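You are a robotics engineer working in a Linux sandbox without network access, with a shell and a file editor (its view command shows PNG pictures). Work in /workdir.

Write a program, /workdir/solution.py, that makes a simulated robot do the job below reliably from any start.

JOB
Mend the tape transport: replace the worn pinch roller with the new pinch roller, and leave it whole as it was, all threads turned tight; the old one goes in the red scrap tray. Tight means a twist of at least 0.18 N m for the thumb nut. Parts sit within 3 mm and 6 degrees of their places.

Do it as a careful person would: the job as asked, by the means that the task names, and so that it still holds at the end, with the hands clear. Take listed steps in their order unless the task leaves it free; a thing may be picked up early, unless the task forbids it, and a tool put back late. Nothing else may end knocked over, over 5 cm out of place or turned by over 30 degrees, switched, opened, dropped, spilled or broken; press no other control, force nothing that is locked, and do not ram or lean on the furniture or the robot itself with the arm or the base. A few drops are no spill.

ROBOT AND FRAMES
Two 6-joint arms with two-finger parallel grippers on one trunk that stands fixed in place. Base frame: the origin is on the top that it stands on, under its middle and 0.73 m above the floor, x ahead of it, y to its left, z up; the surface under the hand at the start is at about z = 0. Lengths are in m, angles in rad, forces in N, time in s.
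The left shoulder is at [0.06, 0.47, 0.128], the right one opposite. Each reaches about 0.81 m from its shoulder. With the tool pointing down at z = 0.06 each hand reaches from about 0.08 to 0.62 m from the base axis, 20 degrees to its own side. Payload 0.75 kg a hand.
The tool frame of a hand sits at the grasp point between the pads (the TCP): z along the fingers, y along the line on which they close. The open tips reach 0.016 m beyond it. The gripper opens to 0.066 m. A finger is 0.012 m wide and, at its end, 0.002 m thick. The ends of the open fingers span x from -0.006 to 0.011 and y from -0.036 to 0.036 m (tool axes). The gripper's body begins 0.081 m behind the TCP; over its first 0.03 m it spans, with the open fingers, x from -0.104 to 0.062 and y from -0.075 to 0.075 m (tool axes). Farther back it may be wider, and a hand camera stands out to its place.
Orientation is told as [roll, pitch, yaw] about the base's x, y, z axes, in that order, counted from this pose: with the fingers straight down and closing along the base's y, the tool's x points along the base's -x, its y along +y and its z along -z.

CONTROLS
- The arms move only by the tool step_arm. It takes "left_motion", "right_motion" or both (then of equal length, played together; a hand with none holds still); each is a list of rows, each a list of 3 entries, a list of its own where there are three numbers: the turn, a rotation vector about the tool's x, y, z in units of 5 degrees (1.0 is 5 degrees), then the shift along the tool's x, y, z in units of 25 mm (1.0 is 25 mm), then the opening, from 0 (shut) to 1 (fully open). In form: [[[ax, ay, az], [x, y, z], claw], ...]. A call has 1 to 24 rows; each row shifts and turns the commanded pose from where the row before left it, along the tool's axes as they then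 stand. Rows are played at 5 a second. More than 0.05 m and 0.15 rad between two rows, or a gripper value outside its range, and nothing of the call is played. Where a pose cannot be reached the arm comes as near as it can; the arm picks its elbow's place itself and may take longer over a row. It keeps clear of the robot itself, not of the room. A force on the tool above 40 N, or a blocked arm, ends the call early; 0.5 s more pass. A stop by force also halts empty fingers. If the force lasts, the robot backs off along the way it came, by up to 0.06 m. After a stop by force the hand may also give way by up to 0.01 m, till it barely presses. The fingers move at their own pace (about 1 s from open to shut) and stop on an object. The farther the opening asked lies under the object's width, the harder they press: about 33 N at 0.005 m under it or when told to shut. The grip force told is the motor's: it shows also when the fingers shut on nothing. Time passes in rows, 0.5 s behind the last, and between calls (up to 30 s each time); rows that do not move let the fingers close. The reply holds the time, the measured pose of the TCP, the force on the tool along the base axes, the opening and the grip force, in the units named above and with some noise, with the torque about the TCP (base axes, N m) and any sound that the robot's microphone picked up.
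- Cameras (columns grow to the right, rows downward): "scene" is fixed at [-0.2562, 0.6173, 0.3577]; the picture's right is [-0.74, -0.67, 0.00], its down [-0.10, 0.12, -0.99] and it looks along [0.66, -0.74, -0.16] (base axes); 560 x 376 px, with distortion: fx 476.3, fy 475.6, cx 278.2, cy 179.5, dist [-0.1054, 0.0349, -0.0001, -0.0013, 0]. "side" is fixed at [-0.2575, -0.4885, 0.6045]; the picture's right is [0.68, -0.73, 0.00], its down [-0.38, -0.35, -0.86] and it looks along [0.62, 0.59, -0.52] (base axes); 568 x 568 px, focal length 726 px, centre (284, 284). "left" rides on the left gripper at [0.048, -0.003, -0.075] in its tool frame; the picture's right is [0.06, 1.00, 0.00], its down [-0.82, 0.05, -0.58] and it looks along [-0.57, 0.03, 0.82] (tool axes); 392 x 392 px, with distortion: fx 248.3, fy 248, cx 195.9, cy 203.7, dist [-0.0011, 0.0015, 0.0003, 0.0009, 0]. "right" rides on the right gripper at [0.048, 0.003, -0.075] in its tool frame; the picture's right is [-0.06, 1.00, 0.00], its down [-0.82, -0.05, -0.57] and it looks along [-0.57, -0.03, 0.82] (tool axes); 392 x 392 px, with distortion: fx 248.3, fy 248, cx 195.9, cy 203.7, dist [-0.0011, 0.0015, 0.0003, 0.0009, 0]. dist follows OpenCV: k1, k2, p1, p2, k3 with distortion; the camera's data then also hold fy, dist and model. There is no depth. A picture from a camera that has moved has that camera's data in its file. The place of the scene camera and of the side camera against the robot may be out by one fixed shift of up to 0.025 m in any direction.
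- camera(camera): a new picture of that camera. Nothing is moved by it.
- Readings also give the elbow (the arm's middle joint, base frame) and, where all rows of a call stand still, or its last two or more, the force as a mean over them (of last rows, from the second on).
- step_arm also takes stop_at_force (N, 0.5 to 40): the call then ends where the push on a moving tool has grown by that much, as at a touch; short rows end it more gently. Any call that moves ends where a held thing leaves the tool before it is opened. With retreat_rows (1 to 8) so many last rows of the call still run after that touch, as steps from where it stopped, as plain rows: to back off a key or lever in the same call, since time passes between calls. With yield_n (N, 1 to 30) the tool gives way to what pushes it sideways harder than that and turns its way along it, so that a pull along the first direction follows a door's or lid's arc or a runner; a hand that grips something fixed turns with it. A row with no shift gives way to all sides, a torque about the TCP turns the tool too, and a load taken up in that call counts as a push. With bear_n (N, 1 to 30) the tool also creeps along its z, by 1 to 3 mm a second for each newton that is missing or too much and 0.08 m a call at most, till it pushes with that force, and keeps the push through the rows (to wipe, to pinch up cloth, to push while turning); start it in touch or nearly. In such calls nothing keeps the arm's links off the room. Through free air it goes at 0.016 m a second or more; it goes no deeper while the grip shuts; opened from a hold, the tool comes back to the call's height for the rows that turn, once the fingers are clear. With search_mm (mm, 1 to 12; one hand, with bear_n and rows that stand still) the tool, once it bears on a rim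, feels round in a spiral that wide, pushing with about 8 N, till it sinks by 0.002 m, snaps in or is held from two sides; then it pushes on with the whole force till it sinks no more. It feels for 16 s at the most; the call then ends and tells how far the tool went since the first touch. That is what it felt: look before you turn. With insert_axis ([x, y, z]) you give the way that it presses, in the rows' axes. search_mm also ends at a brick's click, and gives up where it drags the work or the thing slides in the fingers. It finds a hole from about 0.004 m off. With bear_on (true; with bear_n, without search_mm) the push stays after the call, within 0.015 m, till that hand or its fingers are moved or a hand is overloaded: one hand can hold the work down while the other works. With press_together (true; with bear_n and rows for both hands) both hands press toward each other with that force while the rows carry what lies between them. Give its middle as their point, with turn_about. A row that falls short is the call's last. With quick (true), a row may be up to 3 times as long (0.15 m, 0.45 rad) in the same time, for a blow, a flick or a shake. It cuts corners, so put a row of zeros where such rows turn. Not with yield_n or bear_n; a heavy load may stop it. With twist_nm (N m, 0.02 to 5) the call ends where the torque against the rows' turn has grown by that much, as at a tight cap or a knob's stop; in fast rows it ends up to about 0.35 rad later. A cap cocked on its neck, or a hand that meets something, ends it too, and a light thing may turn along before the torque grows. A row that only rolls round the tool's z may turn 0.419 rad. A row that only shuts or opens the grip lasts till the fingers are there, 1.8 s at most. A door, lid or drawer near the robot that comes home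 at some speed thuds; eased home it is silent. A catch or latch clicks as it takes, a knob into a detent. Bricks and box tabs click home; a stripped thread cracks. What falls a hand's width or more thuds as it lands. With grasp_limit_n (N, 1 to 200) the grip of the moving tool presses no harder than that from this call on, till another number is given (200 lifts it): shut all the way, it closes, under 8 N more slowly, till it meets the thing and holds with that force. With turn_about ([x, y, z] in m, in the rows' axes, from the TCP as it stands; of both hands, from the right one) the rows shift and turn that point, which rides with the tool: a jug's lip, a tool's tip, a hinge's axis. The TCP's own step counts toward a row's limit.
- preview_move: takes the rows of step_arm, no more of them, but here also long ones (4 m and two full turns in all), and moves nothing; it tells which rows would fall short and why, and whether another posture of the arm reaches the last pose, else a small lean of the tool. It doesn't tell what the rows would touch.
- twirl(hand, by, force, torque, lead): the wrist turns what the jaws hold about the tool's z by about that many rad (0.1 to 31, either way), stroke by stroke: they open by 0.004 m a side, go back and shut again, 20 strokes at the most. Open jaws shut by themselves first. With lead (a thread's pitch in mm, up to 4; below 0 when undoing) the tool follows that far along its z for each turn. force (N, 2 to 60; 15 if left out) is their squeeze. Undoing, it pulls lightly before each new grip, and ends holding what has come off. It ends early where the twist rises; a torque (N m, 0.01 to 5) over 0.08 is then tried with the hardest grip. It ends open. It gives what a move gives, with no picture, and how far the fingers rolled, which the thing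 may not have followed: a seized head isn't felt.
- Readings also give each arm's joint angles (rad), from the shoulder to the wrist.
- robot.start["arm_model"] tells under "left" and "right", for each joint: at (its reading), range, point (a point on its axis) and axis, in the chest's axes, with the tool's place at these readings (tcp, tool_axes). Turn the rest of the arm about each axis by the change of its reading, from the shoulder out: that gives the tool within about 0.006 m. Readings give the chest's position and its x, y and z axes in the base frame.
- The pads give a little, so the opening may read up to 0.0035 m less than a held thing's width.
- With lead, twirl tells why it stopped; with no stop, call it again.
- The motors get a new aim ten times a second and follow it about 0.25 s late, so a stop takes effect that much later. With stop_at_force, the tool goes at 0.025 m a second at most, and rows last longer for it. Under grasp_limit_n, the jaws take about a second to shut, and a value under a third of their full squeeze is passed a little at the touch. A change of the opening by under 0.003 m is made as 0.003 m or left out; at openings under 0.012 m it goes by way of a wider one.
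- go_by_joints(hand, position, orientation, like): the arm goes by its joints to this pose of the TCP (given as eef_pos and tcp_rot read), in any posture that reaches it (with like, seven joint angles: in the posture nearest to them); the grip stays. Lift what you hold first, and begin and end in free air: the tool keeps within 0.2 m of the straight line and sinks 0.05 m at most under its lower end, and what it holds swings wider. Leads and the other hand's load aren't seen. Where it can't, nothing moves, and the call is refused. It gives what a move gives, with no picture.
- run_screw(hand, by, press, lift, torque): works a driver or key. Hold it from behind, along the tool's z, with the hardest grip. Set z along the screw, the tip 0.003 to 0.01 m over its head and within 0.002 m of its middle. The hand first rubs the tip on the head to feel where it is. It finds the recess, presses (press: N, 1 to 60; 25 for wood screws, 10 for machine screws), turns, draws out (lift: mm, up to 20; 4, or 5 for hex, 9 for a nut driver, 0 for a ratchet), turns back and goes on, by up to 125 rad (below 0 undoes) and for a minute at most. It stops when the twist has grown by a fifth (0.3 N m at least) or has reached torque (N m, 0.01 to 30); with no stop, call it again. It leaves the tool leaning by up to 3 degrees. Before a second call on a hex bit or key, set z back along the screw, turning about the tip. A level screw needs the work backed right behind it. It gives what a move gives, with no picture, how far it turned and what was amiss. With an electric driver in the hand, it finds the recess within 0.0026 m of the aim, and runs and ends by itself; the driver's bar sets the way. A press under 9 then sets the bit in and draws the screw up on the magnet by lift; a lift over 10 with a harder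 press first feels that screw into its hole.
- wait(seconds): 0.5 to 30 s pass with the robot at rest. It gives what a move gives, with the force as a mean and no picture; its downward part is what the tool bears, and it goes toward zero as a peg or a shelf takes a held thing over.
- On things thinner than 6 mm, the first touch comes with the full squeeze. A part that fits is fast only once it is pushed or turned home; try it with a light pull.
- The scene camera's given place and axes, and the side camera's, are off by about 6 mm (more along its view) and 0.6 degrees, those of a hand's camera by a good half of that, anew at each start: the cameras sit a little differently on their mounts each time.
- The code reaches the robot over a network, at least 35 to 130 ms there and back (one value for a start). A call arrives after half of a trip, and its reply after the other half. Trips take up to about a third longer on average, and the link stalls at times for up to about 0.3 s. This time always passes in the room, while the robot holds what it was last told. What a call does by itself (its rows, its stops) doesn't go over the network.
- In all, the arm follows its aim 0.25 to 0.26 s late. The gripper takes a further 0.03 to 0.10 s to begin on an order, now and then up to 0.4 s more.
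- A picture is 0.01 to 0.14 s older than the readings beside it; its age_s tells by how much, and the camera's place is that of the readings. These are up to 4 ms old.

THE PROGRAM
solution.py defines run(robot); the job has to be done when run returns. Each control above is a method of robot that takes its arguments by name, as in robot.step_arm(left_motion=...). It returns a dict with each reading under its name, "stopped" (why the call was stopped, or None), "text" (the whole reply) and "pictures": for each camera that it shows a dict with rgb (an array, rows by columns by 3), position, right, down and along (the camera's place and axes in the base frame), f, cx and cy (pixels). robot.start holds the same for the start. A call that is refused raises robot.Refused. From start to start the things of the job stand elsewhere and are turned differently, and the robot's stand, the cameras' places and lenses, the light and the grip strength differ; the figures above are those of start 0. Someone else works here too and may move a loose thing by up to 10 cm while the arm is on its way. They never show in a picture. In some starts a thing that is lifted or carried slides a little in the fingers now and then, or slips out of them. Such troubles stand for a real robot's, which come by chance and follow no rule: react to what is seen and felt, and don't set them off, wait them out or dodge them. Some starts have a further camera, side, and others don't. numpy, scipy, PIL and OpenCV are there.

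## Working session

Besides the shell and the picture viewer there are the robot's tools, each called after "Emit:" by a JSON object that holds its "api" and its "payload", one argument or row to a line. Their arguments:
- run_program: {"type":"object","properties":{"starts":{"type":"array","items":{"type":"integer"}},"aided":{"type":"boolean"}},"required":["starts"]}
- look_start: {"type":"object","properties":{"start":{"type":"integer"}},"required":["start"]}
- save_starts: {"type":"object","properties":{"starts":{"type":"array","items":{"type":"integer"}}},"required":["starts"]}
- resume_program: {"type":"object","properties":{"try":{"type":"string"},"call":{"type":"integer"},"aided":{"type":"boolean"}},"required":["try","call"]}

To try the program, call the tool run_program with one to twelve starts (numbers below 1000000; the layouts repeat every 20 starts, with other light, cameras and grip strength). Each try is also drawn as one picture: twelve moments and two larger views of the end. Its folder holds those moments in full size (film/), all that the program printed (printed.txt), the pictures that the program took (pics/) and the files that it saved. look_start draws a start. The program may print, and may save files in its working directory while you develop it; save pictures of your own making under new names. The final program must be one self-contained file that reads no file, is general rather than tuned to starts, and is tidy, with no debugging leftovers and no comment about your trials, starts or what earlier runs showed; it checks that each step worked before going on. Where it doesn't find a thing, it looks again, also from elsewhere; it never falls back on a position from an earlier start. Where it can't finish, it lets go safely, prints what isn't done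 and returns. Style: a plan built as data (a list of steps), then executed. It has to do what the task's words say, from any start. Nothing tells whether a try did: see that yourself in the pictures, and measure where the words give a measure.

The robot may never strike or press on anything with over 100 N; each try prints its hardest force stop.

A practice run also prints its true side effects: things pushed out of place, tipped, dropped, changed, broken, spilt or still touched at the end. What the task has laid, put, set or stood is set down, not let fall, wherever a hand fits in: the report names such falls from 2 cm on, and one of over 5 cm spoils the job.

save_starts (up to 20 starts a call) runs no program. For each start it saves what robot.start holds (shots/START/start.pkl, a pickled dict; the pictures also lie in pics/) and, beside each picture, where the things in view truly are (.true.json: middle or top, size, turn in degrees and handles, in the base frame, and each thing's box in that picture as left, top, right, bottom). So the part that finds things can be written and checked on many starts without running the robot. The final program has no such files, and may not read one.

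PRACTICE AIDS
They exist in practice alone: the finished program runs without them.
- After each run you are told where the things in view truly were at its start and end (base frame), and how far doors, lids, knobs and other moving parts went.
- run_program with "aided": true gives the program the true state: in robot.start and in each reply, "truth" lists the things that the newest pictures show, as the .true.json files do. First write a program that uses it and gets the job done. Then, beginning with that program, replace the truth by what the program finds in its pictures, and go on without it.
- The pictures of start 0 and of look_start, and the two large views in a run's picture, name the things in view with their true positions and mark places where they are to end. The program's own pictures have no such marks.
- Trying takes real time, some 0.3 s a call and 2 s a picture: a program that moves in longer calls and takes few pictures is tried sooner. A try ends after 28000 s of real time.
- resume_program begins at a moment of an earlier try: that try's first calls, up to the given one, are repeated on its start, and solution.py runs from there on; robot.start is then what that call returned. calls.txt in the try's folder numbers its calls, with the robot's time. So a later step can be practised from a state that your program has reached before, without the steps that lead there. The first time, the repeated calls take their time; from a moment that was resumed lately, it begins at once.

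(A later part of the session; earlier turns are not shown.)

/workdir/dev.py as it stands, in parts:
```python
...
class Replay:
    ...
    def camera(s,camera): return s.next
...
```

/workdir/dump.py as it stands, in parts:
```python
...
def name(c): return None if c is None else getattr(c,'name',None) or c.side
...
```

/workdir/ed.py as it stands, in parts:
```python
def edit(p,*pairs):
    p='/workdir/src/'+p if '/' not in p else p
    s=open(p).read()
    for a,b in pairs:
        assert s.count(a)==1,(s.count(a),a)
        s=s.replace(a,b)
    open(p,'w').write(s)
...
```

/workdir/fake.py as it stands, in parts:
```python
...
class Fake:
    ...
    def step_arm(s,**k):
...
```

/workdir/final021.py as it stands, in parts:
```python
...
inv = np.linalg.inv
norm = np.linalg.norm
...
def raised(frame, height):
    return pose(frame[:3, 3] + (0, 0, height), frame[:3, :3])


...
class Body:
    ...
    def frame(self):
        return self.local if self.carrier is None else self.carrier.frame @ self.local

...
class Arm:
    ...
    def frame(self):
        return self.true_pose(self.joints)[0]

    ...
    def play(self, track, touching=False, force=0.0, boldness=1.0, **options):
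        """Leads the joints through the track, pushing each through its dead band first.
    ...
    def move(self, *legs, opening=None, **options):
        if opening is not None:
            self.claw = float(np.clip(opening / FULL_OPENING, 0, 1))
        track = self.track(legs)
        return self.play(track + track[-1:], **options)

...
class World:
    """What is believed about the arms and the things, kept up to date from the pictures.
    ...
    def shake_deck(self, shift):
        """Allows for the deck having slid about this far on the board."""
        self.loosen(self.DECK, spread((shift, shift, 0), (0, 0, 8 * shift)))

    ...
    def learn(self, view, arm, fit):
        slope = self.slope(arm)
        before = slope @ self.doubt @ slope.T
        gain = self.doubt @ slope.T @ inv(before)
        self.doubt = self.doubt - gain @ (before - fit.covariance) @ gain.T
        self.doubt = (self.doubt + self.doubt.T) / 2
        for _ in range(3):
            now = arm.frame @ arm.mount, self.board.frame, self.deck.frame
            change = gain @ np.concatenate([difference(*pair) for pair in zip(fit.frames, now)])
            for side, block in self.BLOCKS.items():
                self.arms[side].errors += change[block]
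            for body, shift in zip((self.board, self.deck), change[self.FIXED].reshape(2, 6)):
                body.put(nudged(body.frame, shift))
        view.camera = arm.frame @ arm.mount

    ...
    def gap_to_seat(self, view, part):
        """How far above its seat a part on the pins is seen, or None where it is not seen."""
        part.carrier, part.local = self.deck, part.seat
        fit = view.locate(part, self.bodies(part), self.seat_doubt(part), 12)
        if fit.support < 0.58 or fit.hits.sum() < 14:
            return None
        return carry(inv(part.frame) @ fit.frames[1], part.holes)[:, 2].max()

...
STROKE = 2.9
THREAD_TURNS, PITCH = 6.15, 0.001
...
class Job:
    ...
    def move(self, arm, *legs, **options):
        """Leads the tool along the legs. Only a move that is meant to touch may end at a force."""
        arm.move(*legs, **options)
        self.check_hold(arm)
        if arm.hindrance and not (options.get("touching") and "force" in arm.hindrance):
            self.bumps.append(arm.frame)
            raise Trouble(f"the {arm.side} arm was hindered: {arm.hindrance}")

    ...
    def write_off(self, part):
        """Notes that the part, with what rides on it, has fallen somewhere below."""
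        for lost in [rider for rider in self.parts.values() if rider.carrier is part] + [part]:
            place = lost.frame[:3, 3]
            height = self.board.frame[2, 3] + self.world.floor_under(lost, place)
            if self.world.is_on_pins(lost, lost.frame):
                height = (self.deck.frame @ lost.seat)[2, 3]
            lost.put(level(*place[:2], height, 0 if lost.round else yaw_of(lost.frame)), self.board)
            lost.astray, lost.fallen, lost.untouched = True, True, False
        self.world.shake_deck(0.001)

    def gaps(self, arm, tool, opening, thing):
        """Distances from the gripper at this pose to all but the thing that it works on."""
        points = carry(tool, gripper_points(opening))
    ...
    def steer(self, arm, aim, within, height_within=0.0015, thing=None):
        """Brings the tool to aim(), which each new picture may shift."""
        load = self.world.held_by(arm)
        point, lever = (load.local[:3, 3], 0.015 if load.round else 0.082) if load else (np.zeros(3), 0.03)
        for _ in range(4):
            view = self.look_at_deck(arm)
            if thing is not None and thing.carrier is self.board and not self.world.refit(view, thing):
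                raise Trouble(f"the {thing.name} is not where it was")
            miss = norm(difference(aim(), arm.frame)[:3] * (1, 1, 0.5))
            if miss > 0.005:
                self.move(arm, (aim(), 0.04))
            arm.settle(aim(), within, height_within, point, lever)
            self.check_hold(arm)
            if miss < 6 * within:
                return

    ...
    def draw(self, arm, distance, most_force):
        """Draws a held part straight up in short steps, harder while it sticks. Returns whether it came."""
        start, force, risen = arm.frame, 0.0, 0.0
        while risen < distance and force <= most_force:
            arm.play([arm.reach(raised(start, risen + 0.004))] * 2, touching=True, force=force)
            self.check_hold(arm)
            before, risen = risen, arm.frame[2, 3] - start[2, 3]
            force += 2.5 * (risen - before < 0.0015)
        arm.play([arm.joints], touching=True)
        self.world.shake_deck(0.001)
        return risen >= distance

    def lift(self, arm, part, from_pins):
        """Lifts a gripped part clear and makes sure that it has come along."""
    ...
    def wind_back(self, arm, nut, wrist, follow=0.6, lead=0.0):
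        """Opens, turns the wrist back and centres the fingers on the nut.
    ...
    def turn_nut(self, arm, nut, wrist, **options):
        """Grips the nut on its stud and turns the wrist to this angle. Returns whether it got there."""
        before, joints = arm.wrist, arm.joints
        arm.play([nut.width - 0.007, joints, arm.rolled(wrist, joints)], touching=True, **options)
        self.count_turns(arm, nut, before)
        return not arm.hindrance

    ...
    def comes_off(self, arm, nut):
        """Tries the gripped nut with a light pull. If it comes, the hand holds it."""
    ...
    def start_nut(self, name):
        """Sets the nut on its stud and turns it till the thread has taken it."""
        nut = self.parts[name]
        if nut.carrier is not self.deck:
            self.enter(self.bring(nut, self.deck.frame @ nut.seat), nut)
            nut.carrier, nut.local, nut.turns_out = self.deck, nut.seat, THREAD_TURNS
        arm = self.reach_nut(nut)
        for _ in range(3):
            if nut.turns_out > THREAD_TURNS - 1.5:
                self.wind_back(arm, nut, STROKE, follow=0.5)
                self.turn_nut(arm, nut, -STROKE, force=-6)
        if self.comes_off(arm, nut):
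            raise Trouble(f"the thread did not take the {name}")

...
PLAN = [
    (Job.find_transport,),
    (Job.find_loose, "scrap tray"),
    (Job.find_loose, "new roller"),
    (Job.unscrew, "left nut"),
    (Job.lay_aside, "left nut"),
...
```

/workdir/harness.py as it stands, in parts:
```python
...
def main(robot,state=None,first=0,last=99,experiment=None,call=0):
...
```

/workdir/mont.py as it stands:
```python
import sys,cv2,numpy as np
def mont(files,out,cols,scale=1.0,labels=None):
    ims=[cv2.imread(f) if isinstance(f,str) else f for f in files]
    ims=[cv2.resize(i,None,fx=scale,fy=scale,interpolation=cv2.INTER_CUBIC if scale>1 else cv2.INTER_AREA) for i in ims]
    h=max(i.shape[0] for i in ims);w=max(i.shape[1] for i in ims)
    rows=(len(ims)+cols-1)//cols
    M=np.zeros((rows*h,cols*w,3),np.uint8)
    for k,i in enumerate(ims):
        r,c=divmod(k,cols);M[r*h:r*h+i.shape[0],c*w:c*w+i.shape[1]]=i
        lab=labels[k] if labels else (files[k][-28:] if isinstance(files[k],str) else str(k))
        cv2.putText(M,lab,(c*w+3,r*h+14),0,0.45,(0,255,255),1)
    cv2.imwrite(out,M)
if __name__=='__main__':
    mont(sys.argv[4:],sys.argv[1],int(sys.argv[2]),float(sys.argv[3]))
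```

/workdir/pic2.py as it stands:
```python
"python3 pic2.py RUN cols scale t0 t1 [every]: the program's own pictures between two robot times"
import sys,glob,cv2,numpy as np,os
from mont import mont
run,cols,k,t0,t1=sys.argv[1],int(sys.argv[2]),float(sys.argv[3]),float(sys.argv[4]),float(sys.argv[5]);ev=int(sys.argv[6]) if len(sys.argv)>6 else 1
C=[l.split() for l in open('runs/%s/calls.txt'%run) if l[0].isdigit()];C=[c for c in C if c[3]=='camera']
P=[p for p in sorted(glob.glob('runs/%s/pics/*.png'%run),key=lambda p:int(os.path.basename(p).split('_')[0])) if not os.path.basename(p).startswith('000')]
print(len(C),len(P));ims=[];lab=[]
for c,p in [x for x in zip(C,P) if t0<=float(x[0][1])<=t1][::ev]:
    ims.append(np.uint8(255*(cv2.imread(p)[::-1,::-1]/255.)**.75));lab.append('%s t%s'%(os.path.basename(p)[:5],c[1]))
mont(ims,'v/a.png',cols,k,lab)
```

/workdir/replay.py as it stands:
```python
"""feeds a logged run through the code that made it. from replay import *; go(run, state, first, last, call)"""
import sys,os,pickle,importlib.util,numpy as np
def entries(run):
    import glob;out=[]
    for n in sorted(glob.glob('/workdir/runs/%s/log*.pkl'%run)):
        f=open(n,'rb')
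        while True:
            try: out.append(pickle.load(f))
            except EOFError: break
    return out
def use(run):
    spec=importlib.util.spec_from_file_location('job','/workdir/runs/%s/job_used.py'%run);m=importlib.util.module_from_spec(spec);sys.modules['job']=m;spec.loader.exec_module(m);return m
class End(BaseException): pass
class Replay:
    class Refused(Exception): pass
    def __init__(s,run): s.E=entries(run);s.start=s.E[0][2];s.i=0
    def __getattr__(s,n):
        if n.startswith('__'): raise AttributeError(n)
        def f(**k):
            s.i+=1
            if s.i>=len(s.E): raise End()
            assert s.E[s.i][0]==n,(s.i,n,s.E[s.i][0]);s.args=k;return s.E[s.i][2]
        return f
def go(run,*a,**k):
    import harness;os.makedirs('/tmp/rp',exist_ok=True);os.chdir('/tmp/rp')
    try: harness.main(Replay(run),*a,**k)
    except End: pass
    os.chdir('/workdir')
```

View /workdir/v/a.png

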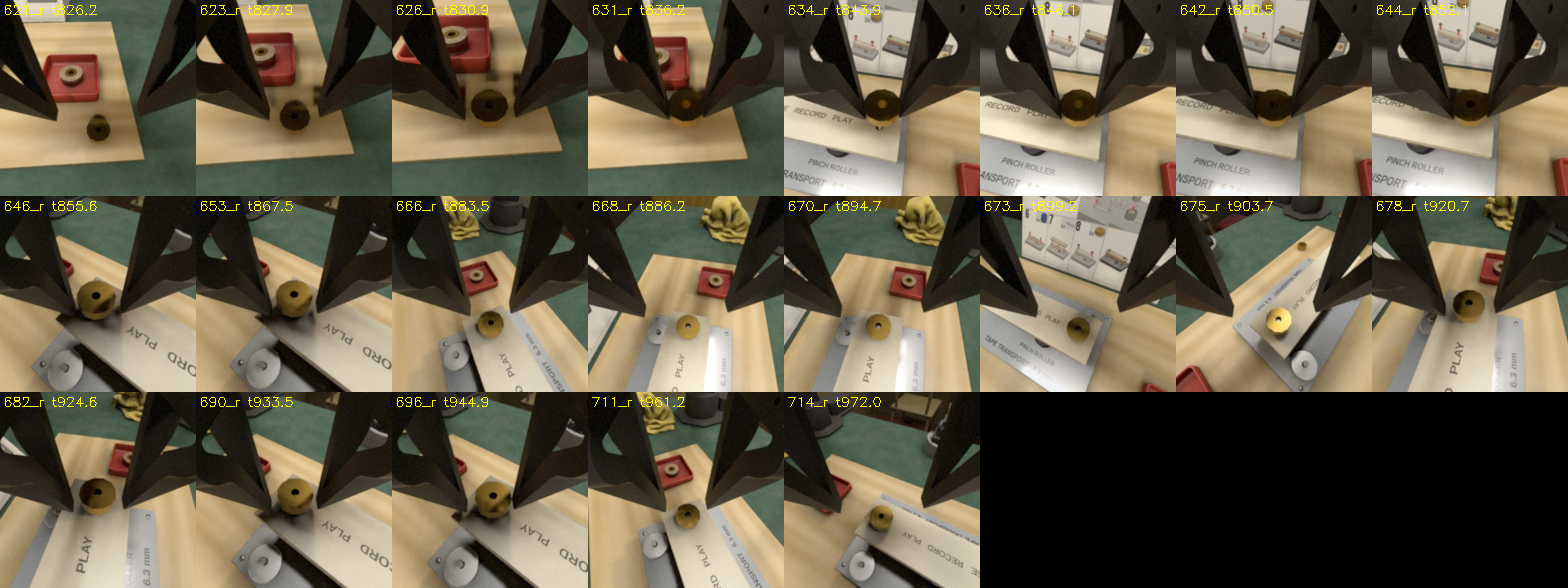

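```bash
cd /workdir; python3 pic2.py 021_start118 8 0.5 970 1110; awk '$2>970 && $2<1110 {printf "%s:%s:%s ", $1,$2,substr($4,1,1)}' runs/021_start118/calls.txt; echo; grep -h -A8 "comes_off" runs/017_start78/log.txt | cut -c1-150 | head -60
```

```text
195 195
659:971.9:s 660:972.0:c 661:983.5:s 662:983.6:c 663:989.4:s 664:992.6:s 665:992.7:c 666:997.1:s 667:997.2:c 668:1008.3:s 669:1009.1:s 670:1009.2:c 671:1010.2:s 672:1011.1:s 673:1012.9:s 674:1013.0:c 675:1014.1:s 676:1014.9:s 677:1015.7:s 678:1016.5:s 679:1017.9:s 680:1018.0:c 681:1019.1:s 682:1019.9:s 683:1024.0:s 684:1028.5:s 685:1028.6:c 686:1029.5:s 687:1033.5:s 688:1034.6:s 689:1035.9:s 690:1036.9:s 691:1037.9:s 692:1042.1:s 693:1042.2:c 694:1043.3:s 695:1044.1:s 696:1044.9:s 697:1045.7:s 698:1049.0:s 699:1050.6:s 700:1050.7:c 701:1051.8:s 702:1052.6:s 703:1053.4:s 704:1054.2:s 705:1055.0:s 706:1055.1:c 707:1056.8:s 708:1057.8:s 709:1058.8:s 710:1059.8:s 711:1061.2:s 712:1062.8:s 713:1062.9:c 714:1067.9:s 715:1070.5:s 716:1070.6:c 717:1072.0:s 718:1072.1:c 719:1073.0:s 720:1074.8:s 721:1074.9:c 722:1075.8:s 723:1076.8:s 724:1079.0:s 725:1079.1:c 726:1084.7:s 727:1084.8:c 728:1086.8:s 729:1086.9:c 730:1088.0:s 731:1088.8:s 732:1089.6:s 733:1091.4:s 734:1091.5:c 735:1093.0:s 736:1093.1:c 737:1095.8:s 738:1095.9:c 739:1097.0:s 740:1097.9:s 741:1098.7:s 742:1102.8:s 743:1107.3:s 744:1107.4:c 745:1108.3:s 746:1109.1:s 747:1109.9:s 
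c69 t132  comes_off L left nut
c70 t133   touch True tool [ -0.   82.1 140.1] F 2.3 -2.4 -4.2 open 26.2 force=0.0
c71 t134   touch True tool [  0.2  82.4 143.4] F -0.2 1.4 -8.8 open 26.2 force=0.0
c72 t135   touch True tool [ -0.2  82.5 144.4] F -0.9 0.5 -8.2 open 26.2
c72 t135  lift L left nut True
c74 t136   look l sup 0.90 b17 d131/148   tool [ -0.4  83.6 153. ] w2.90 deck [ 0.5 -0.4] 0.1 (335 40 foot 9 yaw -90 tilt 0)
c74 t136   held left nut True sup 1.00/45 local [ 0.9  0.1 18.9] tilt 0.5 at [ -0.2  82.8 134.1] 0.1 open 26.2 (334 123 foot 134 yaw 40 tilt 0)
c74 t136  === STEP 4 lay_aside left nut
c74 t136  fetch left nut
--
c128 t243  comes_off R right nut
c129 t244   touch True tool [ -0.3 -81.8 143.1] F -0.7 0.1 -7.0 open 26.2 force=0.0
c130 t245   touch True tool [ -0.2 -81.7 144.3] F -0.8 -0.6 -7.5 open 26.2
c130 t245  lift R right nut True
c132 t246   look r sup 0.94 b8 d125/133   tool [  0.6 -81.1 158.7] w2.88 deck [0.1 0.2] 0.3 (335 40 foot 9 yaw -90 tilt 0)
c132 t246   held right nut True sup 1.00/46 local [ 0.6 -0.2 21.2] tilt 0.5 at [  1.4 -80.4 137.6] 0.4 open 26.2 (336 -40 foot 137 yaw 20 tilt 1)
c132 t246  === STEP 6 lay_aside right nut
c132 t246  fetch right nut
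c132 t246  park R right nut
--
c625 t904  comes_off R right nut
c626 t905   touch True tool [ -0.5 -82.2 131.2] F 1.0 3.6 -16.0 open 26.2 force=0.0
c627 t906   touch True tool [ -0.6 -82.3 131.3] F -2.2 -0.2 -20.8 open 26.2 force=2.5
c628 t907   touch True tool [ -0.6 -82.3 131.3] F 3.3 8.5 -10.0 open 26.2
c628 t907  === STEP 22 tighten right nut
c628 t907  run_down R right nut
c630 t912   look r sup 0.93 b17 d83/91   tool [  0.2 -84.4 133.9] w2.90 deck [-1.1  0.1] -0.0 (334 41 foot 9 yaw -90 tilt 0)
c634 t918    touch True tool [ -0.3 -81.8 130.4] F -1.6 -3.4 -0.9 open 26.2 twist_nm=0.25
c634 t918   turned True out 3.390 w -2.887 tz 0.05 open 26.2
--
c748 t1072  comes_off L left nut
c749 t1073   touch True tool [  0.6  82.1 131.8] F -0.3 0.2 -20.6 open 26.2 force=0.0
c750 t1074   touch True tool [ -0.1  82.3 132. ] F 0.1 -1.1 -21.7 open 26.2 force=2.5
c751 t1075   touch True tool [ -0.3  82.4 132. ] F 2.4 -3.0 -13.2 open 26.2
c751 t1075  === STEP 24 tighten left nut
c751 t1075  run_down L left nut
c753 t1080   look l sup 0.85 b20 d91/110   tool [ -0.5  84.6 132.7] w2.88 deck [-1.   0.6] -0.0 (333 41 foot 9 yaw -90 tilt 0)
c755 t1085    touch True tool [  0.2  82.2 132.9] F 4.4 -5.9 1.2 open 26.2 twist_nm=0.25
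c755 t1085   turned True out 3.392 w -2.885 tz 0.05 open 26.2
```

View /workdir/v/a.png

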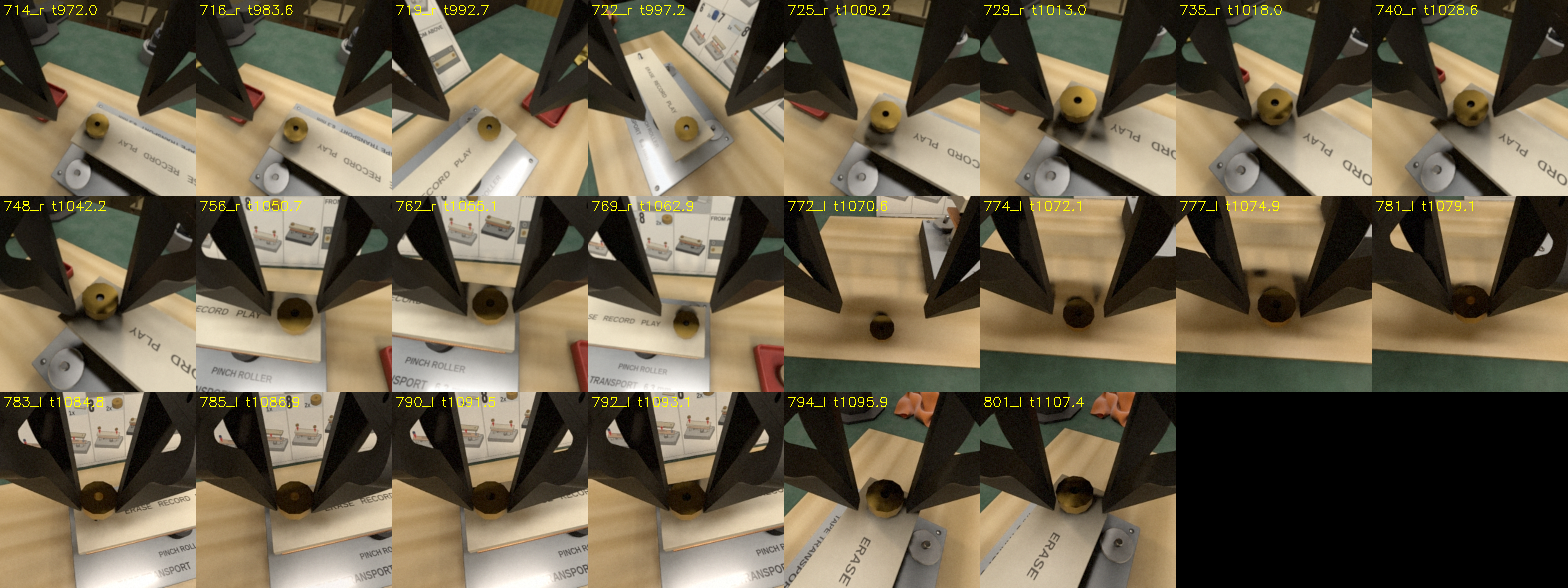

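```bash
cd /workdir; cat > gaps.py <<'EOF'
import sys
C=[l.split() for l in open('runs/%s/calls.txt'%sys.argv[1]) if l[0].isdigit()]
print(' '.join('%s:%s%s'%(c[0],c[1],'c'*(c[3]=='camera')) for c in C if float(sys.argv[2])<=float(c[1])<=float(sys.argv[3])))
EOF
python3 pic2.py 021_start121 10 0.4 540 700 1; python3 gaps.py 021_start121 540 700
```

```text
202 202
350:541.6 351:541.7c 352:542.6 353:543.4 354:544.2 355:545.0 356:545.8 357:547.1 358:549.3 359:549.4c 360:554.6 361:554.7c 362:556.6 363:556.8c 364:557.9 365:558.7 366:559.5 367:560.4 368:561.2 369:563.0 370:563.1c 371:564.7 372:566.3 373:566.4c 374:567.7 375:567.8c 376:569.1 377:570.0 378:570.9 379:571.7 380:571.8c 381:572.7 382:574.9 383:576.2 384:577.4 385:578.6 386:579.8 387:581.0 388:581.9 389:583.7 390:586.7 391:586.8c 392:587.0c 393:591.5 394:597.0 395:598.2 396:598.3c 397:599.7 398:599.8c 399:600.8 400:601.6 401:602.4 402:604.3 403:604.4c 404:605.3 405:606.1 406:606.9 407:607.8 408:608.7 409:609.6 410:609.8c 411:611.0 412:613.3 413:613.4c 414:619.3 415:619.4c 416:622.0 417:622.1c 418:625.2 419:626.7 420:628.3 421:628.4c 422:632.4 423:635.2 424:635.3c 425:636.6 426:636.7c 427:639.3 428:639.5c 429:640.3 430:641.1 431:641.9 432:643.1 433:645.4 434:645.5c 435:651.1 436:651.9 437:652.0c 438:654.2 439:654.3c 440:656.4 441:656.5c 442:658.9 443:659.0c 444:661.1 445:661.2c 446:662.7 447:664.4 448:664.5c 449:670.2 450:670.3c 451:671.7 452:671.8c 453:672.7 454:673.5 455:675.4 456:675.5c 457:676.3 458:677.2 459:678.2 460:680.6 461:680.8c 462:686.5 463:688.1 464:688.3c 465:690.3 466:690.4c 467:691.5 468:692.4 469:693.2 470:694.1 471:694.9 472:695.7 473:696.5 474:698.4 475:698.5c
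```

View /workdir/v/a.png

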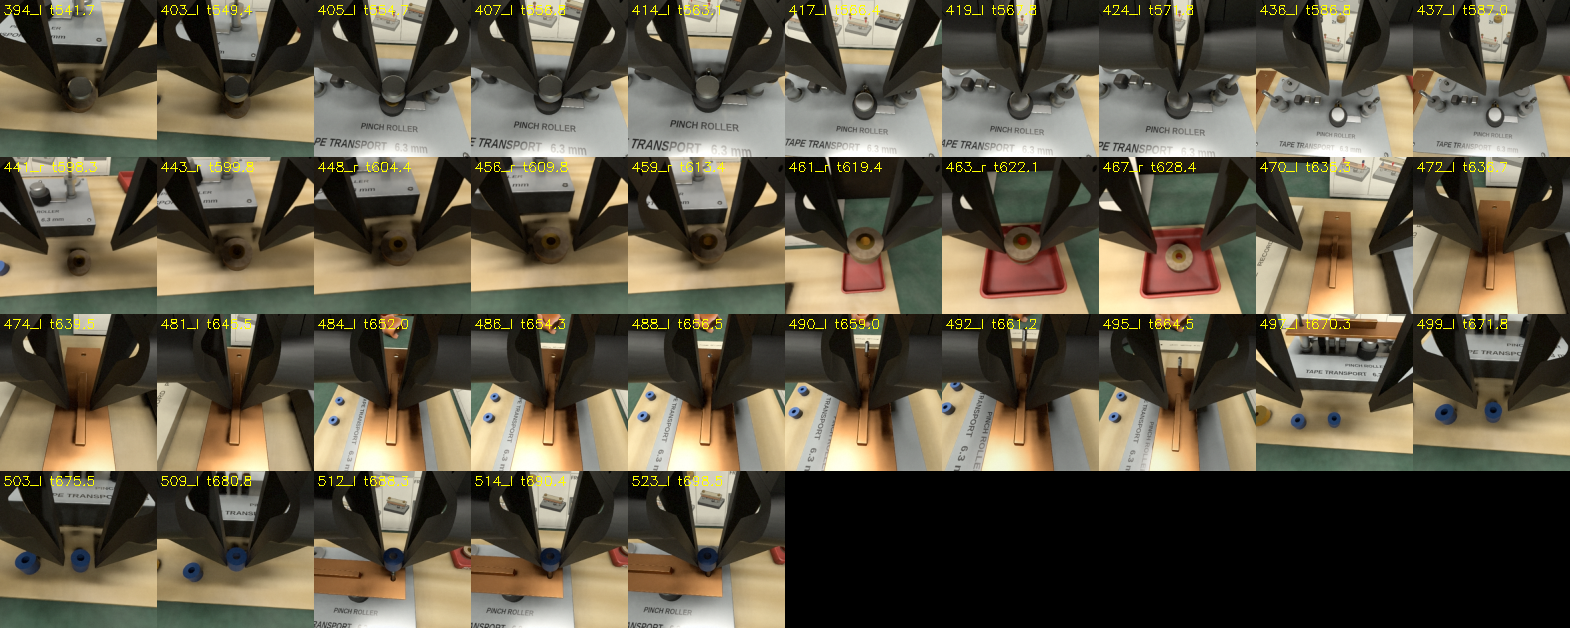

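```bash
cd /workdir; python3 pic2.py 021_start113 12 0.33 560 790 1; cp v/a.png v/b.png; python3 pic2.py 021_start120 12 0.33 700 1000 2
```

```text
199 199
233 233
```

View /workdir/v/b.png

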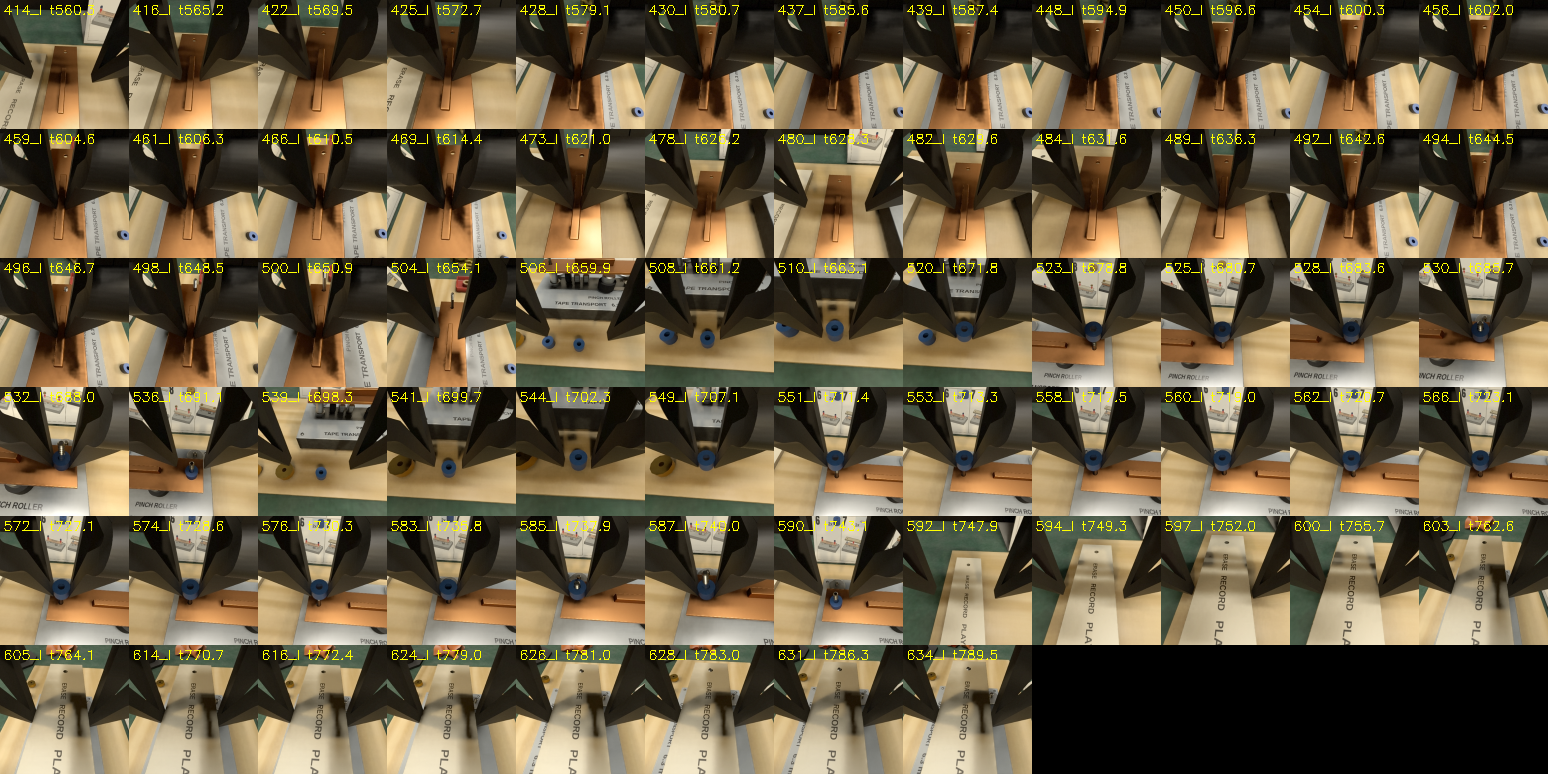

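View /workdir/v/a.png

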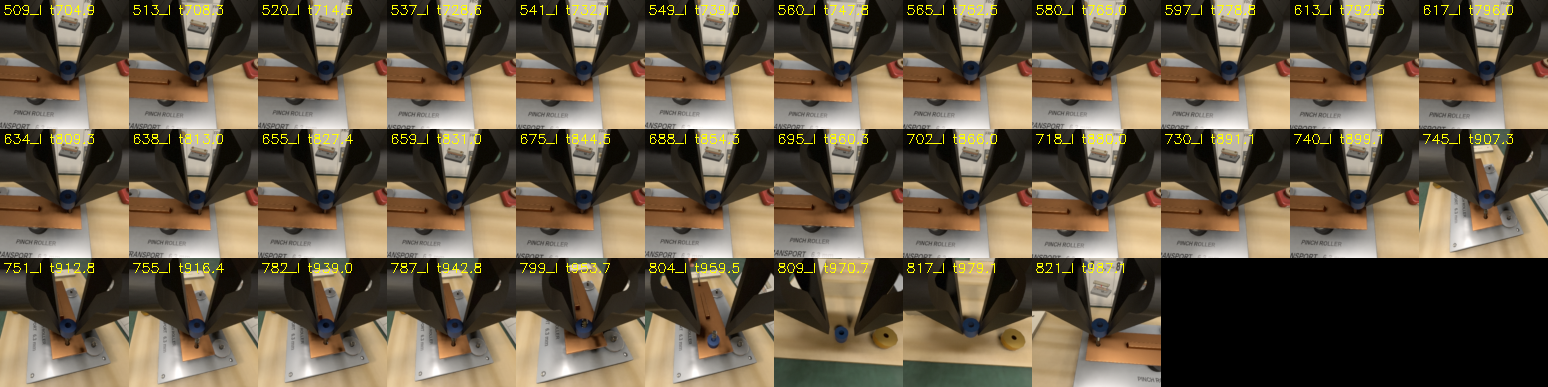

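```bash
cd /workdir; cat > solution.py <<'EOF'
import numpy as np
def run(robot):
    def show(tag,r,T):
        d=[t for t in T if t['name']=='tape transport'];n=[t for t in T if t['name']=='thumb nut' and t['centre'][1]<0.04]
        print(tag,'pos',r['right_eef_pos'],'rot',r['right_tcp_rot'],'F',r['right_contact_force'],'w',r['right_gripper_width'],'g',r['right_grip_force'],
              'deck',[(t['centre'],t['foot_top_z'],t['tilt']) for t in d],'nut',[(t['centre'],t['foot_top_z'],t['tilt']) for t in n],r.get('stopped'))
    r=robot.start
    robot.camera(camera='scene');T=robot.camera(camera='right')['truth'];show('at610',r,T)
    claw=(0.0269-0.007)/0.066
    for k in range(8):
        r=robot.step_arm(right_motion=[[[0,0,0],[0,0,-0.003/0.025],claw],[[0,0,0],[0,0,0],claw]])
        T=robot.camera(camera='right')['truth'];show('up%d'%k,r,T)
        if r.get('stopped'): break
EOF
```

```text
(no output)
```

Emit:
{"api": "resume_program", "payload": {
  "try": "021_start118",
  "call": 610,
  "aided": true
}}

```text
start 118: the program ran to its end; ended at 886 s after 14 calls; force stops 0; side effects: none; picture: runs/022_start118/film.png
truly, at the start (base frame, m): tape guide middle [0.335, 0.122, 0.063], turned -90.0 degrees; tape guide middle [0.335, -0.042, 0.063], turned -90.0 degrees; new pinch roller middle [0.166, -0.184, 0.014], turned -12.0 degrees; roller cap middle [0.321, 0.012, 0.07], turned -90.0 degrees; head shield middle [0.335, 0.04, 0.088], turned -90.0 degrees; head cover middle [0.335, 0.04, 0.105], turned -90.0 degrees; thumb nut middle [0.335, 0.122, 0.118], turned -90.0 degrees; thumb nut middle [0.335, -0.042, 0.118], turned -90.0 degrees; worn pinch roller middle [0.321, 0.012, 0.056], turned -90.0 degrees; scrap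 top [0.293, -0.203, 0.013], turned -1.0 degrees; red scrap tray middle [0.293, -0.203, 0.02], turned -1.0 degrees; tape transport middle [0.335, 0.04, 0.066], turned -90.0 degrees; tape transport work board middle [0.335, 0.04, 0.005], turned -90.0 degrees; tape transport leaflet middle [0.605, 0.04, 0.133], turned -90.0 degrees; yellow choir t-shirt middle [0.28, -0.504, 0.033], its own corners (two of the hem, then the upper outer ends) [[0.214, -0.507, 0.002], [0.27, -0.509, 0.001], [0.308, -0.603, 0.001], [0.222, -0.426, 0.006]], the middle of its top edge [0.362, -0.51, 0.002], 20% lying open
truly, at the end (base frame, m): tape guide middle [0.335, 0.121, 0.063], turned -90.0 degrees; tape guide middle [0.334, -0.043, 0.063], turned -89.0 degrees; new pinch roller middle [0.32, 0.011, 0.056], turned -13.0 degrees; roller cap middle [0.32, 0.011, 0.07], turned 112.0 degrees; head shield middle [0.334, 0.038, 0.089], turned -90.0 degrees; head cover middle [0.335, 0.038, 0.105], turned -90.0 degrees; thumb nut middle [0.207, 0.219, 0.016], turned -71.0 degrees; thumb nut middle [0.334, -0.043, 0.122], turned -126.0 degrees; worn pinch roller middle [0.294, -0.205, 0.021], turned -92.0 degrees; scrap top [0.293, -0.203, 0.013], turned -1.0 degrees; tape transport middle [0.335, 0.039, 0.066], turned -90.0 degrees; tape transport work board middle [0.335, 0.04, 0.005], turned -90.0 degrees; red scrap tray middle [0.293, -0.203, 0.02], turned -1.0 degrees; tape transport leaflet middle [0.605, 0.04, 0.133], turned -90.0 degrees; orange record cloth middle [0.278, 0.563, 0.02], its own corners [[0.265, 0.555, 0.001], [0.205, 0.491, 0.006], [0.345, 0.5, 0.001], [0.32, 0.638, 0.001]], 29% lying open
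at610 pos [0.3315, -0.0429, 0.1377] rot [-0.033, -0.01, -1.894] F [0.4, 1.4, -9.8] w 0.0262 g 32.3 deck [([0.335, 0.04, 0.067], [0.009, 0.124], 1)] nut [([0.335, -0.042, 0.124], [0.117, 0.131], 1)] None
up0 pos [0.3315, -0.0432, 0.1374] rot [-0.033, -0.012, -1.892] F [-9.1, -10.8, -20.3] w 0.0262 g 32.2 deck [([0.335, 0.04, 0.066], [0.009, 0.124], 0)] nut [([0.335, -0.042, 0.123], [0.116, 0.131], 0)] None
up1 pos [0.3312, -0.0435, 0.1391] rot [-0.035, -0.016, -1.892] F [-11.8, -19.1, -23.6] w 0.0262 g 32.4 deck [([0.335, 0.04, 0.066], [0.009, 0.124], 0)] nut [([0.334, -0.042, 0.123], [0.116, 0.13], 0)] None
up2 pos [0.3309, -0.0433, 0.1428] rot [-0.036, -0.016, -1.892] F [-13.9, -19.3, -24.1] w 0.0262 g 32.1 deck [([0.335, 0.04, 0.067], [0.009, 0.125], 1)] nut [([0.334, -0.041, 0.124], [0.117, 0.132], 1)] None
up3 pos [0.3309, -0.0436, 0.144] rot [-0.037, -0.017, -1.891] F [-12.2, -16.8, -24.5] w 0.0262 g 32.4 deck [([0.335, 0.04, 0.067], [0.009, 0.125], 1)] nut [([0.334, -0.042, 0.124], [0.117, 0.132], 1)] None
up4 pos [0.3307, -0.0436, 0.1456] rot [-0.037, -0.019, -1.89] F [-11.4, -17.1, -23.9] w 0.0262 g 32.0 deck [([0.335, 0.04, 0.067], [0.009, 0.125], 1)] nut [([0.334, -0.042, 0.124], [0.117, 0.131], 1)] None
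up5 pos [0.3335, -0.0433, 0.1527] rot [-0.031, -0.01, -1.894] F [2.4, 3.9, 1.4] w 0.0195 g 0.0 deck [([0.335, 0.039, 0.066], [0.009, 0.122], 0)] nut [([0.334, -0.043, 0.122], [0.115, 0.129], 0)] stopped in row 2 (right hand): the held thing left the tool; the commanded pose is now the measured one
```

```bash
cd /workdir; cp solution.py stub022.py; cp final021.py solution.py
```

```text
(no output)
```

```bash
cd /workdir; cmp solution.py final021.py && echo "solution = final021"; cmp job.py final021.py && echo "job = final021"; grep -l "did not take" runs/*/printed.txt; cat > t_gap.py <<'EOF'
"""replays the nut steps of an aided run; compares the nut's seen height with the truth"""
import sys,pickle,os,numpy as np
from replay import *
run=sys.argv[1];job=use(run)
import harness
raw_gap=job.World.gap_to_seat;old=job.World.look
def look(self,arm):
    view=old(self,arm);i=harness.STEP
    if 21<=i<=24:
        nut=self.parts[job.PLAN[i][1]];seat=self.deck.frame@nut.seat
        T=[t for t in harness.L.T if t['name']=='thumb nut' and job.norm(np.array(t['centre'][:2])-seat[:2,3])<.015]
        z=(job.inv(seat)@arm.frame)[2,3]
        if T and T[0]['foot_top_z'][0]<.1185 and z<.035:
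            keep=nut.carrier,nut.local;g=raw_gap(self,view,nut);nut.carrier,nut.local=keep
            print('GAP',run[-2:],nut.name[0],'shut' if arm.opening<.03 else 'open','%.1f'%((np.mean(T[0]['foot_top_z'])-.1182)*1e3),'%.2f'%nut.turns_out,'none' if g is None else '%.1f'%(g*1e3),flush=True)
    return view
job.World.look=look
os.makedirs('/tmp/rp'+run,exist_ok=True);os.chdir('/tmp/rp'+run)
R=Replay(run);R.i=pickle.load(open('/workdir/runs/%s/state_21.pkl'%run,'rb'))[0]
try: harness.main(R,run,21)
except End: pass
EOF
export OMP_NUM_THREADS=1; time (for s in 61 62 63 64 65 67 71 73 76 77 78; do echo 017_start$s; done | xargs -P2 -n1 timeout 250 python3 t_gap.py > /tmp/gap.txt 2>&1); grep -v GAP /tmp/gap.txt | head; python3 - <<'EOF'
import numpy as np
R=[l.split() for l in open('/tmp/gap.txt') if l.startswith('GAP')]
for kind in('shut','open'):
    S=[r for r in R if r[3]==kind];print(kind,len(S),'unseen',sum(r[6]=='none' for r in S))
    A=np.array([[float(r[4]),float(r[6])] for r in S if r[6]!='none'])
    for lo in range(-1,8):
        a=A[(A[:,0]>=lo)&(A[:,0]<lo+1)]
        if len(a): e=a[:,1]-a[:,0];print('  true %d..%d n=%d err mean %.1f sd %.1f min %.1f max %.1f'%(lo,lo+1,len(a),e.mean(),e.std(),e.min(),e.max()))
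EOF
```

```text
solution = final021
job = final021
runs/021_start118/printed.txt
DONE
DONE
DONE
DONE
DONE
DONE
DONE
DONE
DONE
DONE
shut 21 unseen 0
  true 5..6 n=20 err mean 0.6 sd 0.4 min -0.4 max 1.3
  true 6..7 n=1 err mean -0.2 sd 0.0 min -0.2 max -0.2
open 187 unseen 0
  true -1..0 n=53 err mean 0.5 sd 0.4 min -0.4 max 1.2
  true 0..1 n=23 err mean 0.7 sd 0.3 min -0.2 max 1.2
  true 1..2 n=22 err mean 0.7 sd 0.3 min -0.5 max 1.1
  true 2..3 n=23 err mean 0.6 sd 0.3 min -0.3 max 1.0
  true 3..4 n=22 err mean 0.6 sd 0.2 min 0.1 max 1.0
  true 4..5 n=22 err mean 0.4 sd 0.3 min -0.3 max 0.8
  true 5..6 n=22 err mean 0.3 sd 0.2 min -0.1 max 0.7
real	1m4.892s
user	1m57.051s
sys	0m3.828s
```

```bash
cd /workdir; python3 - <<'EOF'
from ed import edit
edit('e_job.py',('''        """Sets the nut on its stud and turns it till the thread has taken it."""
''','''        """Sets the nut on its stud and turns it till it is seen to sink. In doubt it is tried with a pull."""
'''),('''        for _ in range(3):
            if nut.turns_out > THREAD_TURNS - 1.5:
                self.wind_back(arm, nut, STROKE, follow=0.5)
                self.turn_nut(arm, nut, -STROKE, force=-6)
        if self.comes_off(arm, nut):
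''','''        for _ in range(4):
            if nut.turns_out > THREAD_TURNS - 2.4:
                self.wind_back(arm, nut, STROKE, follow=0.5)
                self.turn_nut(arm, nut, -STROKE, force=-6)
        gap = self.world.gap_to_seat(self.look(arm), nut)
        if (gap is None or gap > PITCH * (THREAD_TURNS - 1.5)) and self.comes_off(arm, nut):
'''),('''                break
        self.world.shake_deck(0.001)
        self.move(arm, (raised(arm.frame, 0.04), 0.06), opening=0.04)
''','''                break
        arm.play([arm.joints], touching=True)
        self.world.shake_deck(0.001)
        self.move(arm, (raised(arm.frame, 0.04), 0.06), opening=0.04)
'''))
EOF
sh build.sh; diff final021.py job.py; export OMP_NUM_THREADS=1; (python3 sim.py 0 > /tmp/s0.txt 2>&1 &  python3 sim.py 18 > /tmp/s11.txt 2>&1; wait); grep -v "^   sim" /tmp/s0.txt | tail -n 13; grep -v "^   sim" /tmp/s11.txt | tail -n 7; awk 'length>120' job.py | wc -l; grep -h -B1 -A3 "snap" runs/017_start6[1-4]/log.txt | cut -c1-170 | head -40; cat runs/019_start102/printed.txt | cut -c1-200
```

```text
1606a1607
>         arm.play([arm.joints], touching=True)
1805c1806
<         """Sets the nut on its stud and turns it till the thread has taken it."""
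---
>         """Sets the nut on its stud and turns it till it is seen to sink. In doubt it is tried with a pull."""
1811,1812c1812,1813
<         for _ in range(3):
<             if nut.turns_out > THREAD_TURNS - 1.5:
---
>         for _ in range(4):
>             if nut.turns_out > THREAD_TURNS - 2.4:
1815c1816,1817
<         if self.comes_off(arm, nut):
---
>         gap = self.world.gap_to_seat(self.look(arm), nut)
>         if (gap is None or gap > PITCH * (THREAD_TURNS - 1.5)) and self.comes_off(arm, nut):
14 put_on cap True t 26 calls 21 pics 8 cpu 3
15 push_home cap True t 11 calls 10 pics 2 cpu 1
16 scrap worn roller True t 30 calls 18 pics 7 cpu 3
17 put_on shield True t 33 calls 26 pics 11 cpu 5
18 put_on right spacer True t 31 calls 23 pics 10 cpu 2
19 put_on left spacer True t 30 calls 23 pics 10 cpu 2
20 put_on cover True t 28 calls 21 pics 9 cpu 2
21 start_nut right nut True t 53 calls 27 pics 11 cpu 4
22 tighten right nut True t 95 calls 51 pics 7 cpu 3
23 start_nut left nut True t 51 calls 27 pics 11 cpu 3
24 tighten left nut True t 97 calls 52 pics 7 cpu 2
25 clear_hands True t 4 calls 1 pics 0 cpu 0
895.7500000000393 526 165 {'left nut': np.float64(-0.018500455537603416), 'right nut': np.float64(-0.018227711997128745)} {'right nut': np.float64(0.34067954003938067), 'left nut': np.float64(0.3520970849233117)} True
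20 put_on cover True t 29 calls 21 pics 9 cpu 2
21 start_nut right nut True t 54 calls 28 pics 11 cpu 3
22 tighten right nut True t 97 calls 52 pics 7 cpu 3
23 start_nut left nut True t 52 calls 27 pics 11 cpu 4
24 tighten left nut True t 100 calls 54 pics 7 cpu 4
25 clear_hands True t 4 calls 1 pics 0 cpu 0
909.6500000000414 530 159 {'left nut': np.float64(-0.017665259221091096), 'right nut': np.float64(-0.01931670684219371)} {'right nut': np.float64(0.3583559711247216), 'left nut': np.float64(0.32752223263166796)} True
0
c470 t678   touch True tool [-10.  -28.1  94. ] F 6.9 -13.0 21.5 open 0.0 force=-14
c471 t680    !! heard: snap
c471 t680   touch True tool [-10.2 -28.3  92.6] F 6.6 -11.1 29.3 open 0.0 force=-19
c472 t682  === STEP 16 scrap worn roller
c472 t682  bring worn roller .
--
c410 t610   touch True tool [ -9.5 -26.8  93.1] F 8.9 -13.2 15.6 open 0.0 force=-9
c411 t611    !! heard: snap
c411 t611   touch True tool [ -9.4 -26.7  92.3] F 1.5 -1.0 21.0 open 0.0 force=-14
c412 t613  === STEP 16 scrap worn roller
c412 t613  bring worn roller .
--
c388 t559   touch True tool [-11.4 -28.9  93. ] F -5.8 3.5 17.5 open 0.0 force=-14
c389 t560    !! heard: snap
c389 t560   touch True tool [-11.5 -29.   91.9] F 1.2 -5.5 27.0 open 0.0 force=-19
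c390 t562  === STEP 16 scrap worn roller
c390 t562  bring worn roller .
--
c485 t660   touch True tool [-10.2 -27.8  93.6] F -1.1 1.0 24.9 open 0.0 force=-24
c486 t661    !! heard: snap
c486 t661   touch True tool [-10.5 -28.   92.9] F 2.9 -3.9 33.1 open 0.0 force=-29
c487 t663  === STEP 16 scrap worn roller
c487 t663  bring worn roller .
start_nut right nut: the right nut slipped out of the fingers
The new pinch roller is in, the transport is whole and the worn roller lies in the scrap tray.
```

```bash
cd /workdir; cp job.py solution.py; cp job.py cand023.py; rm -rf src023; cp -r src src023
```

```text
(no output)
```

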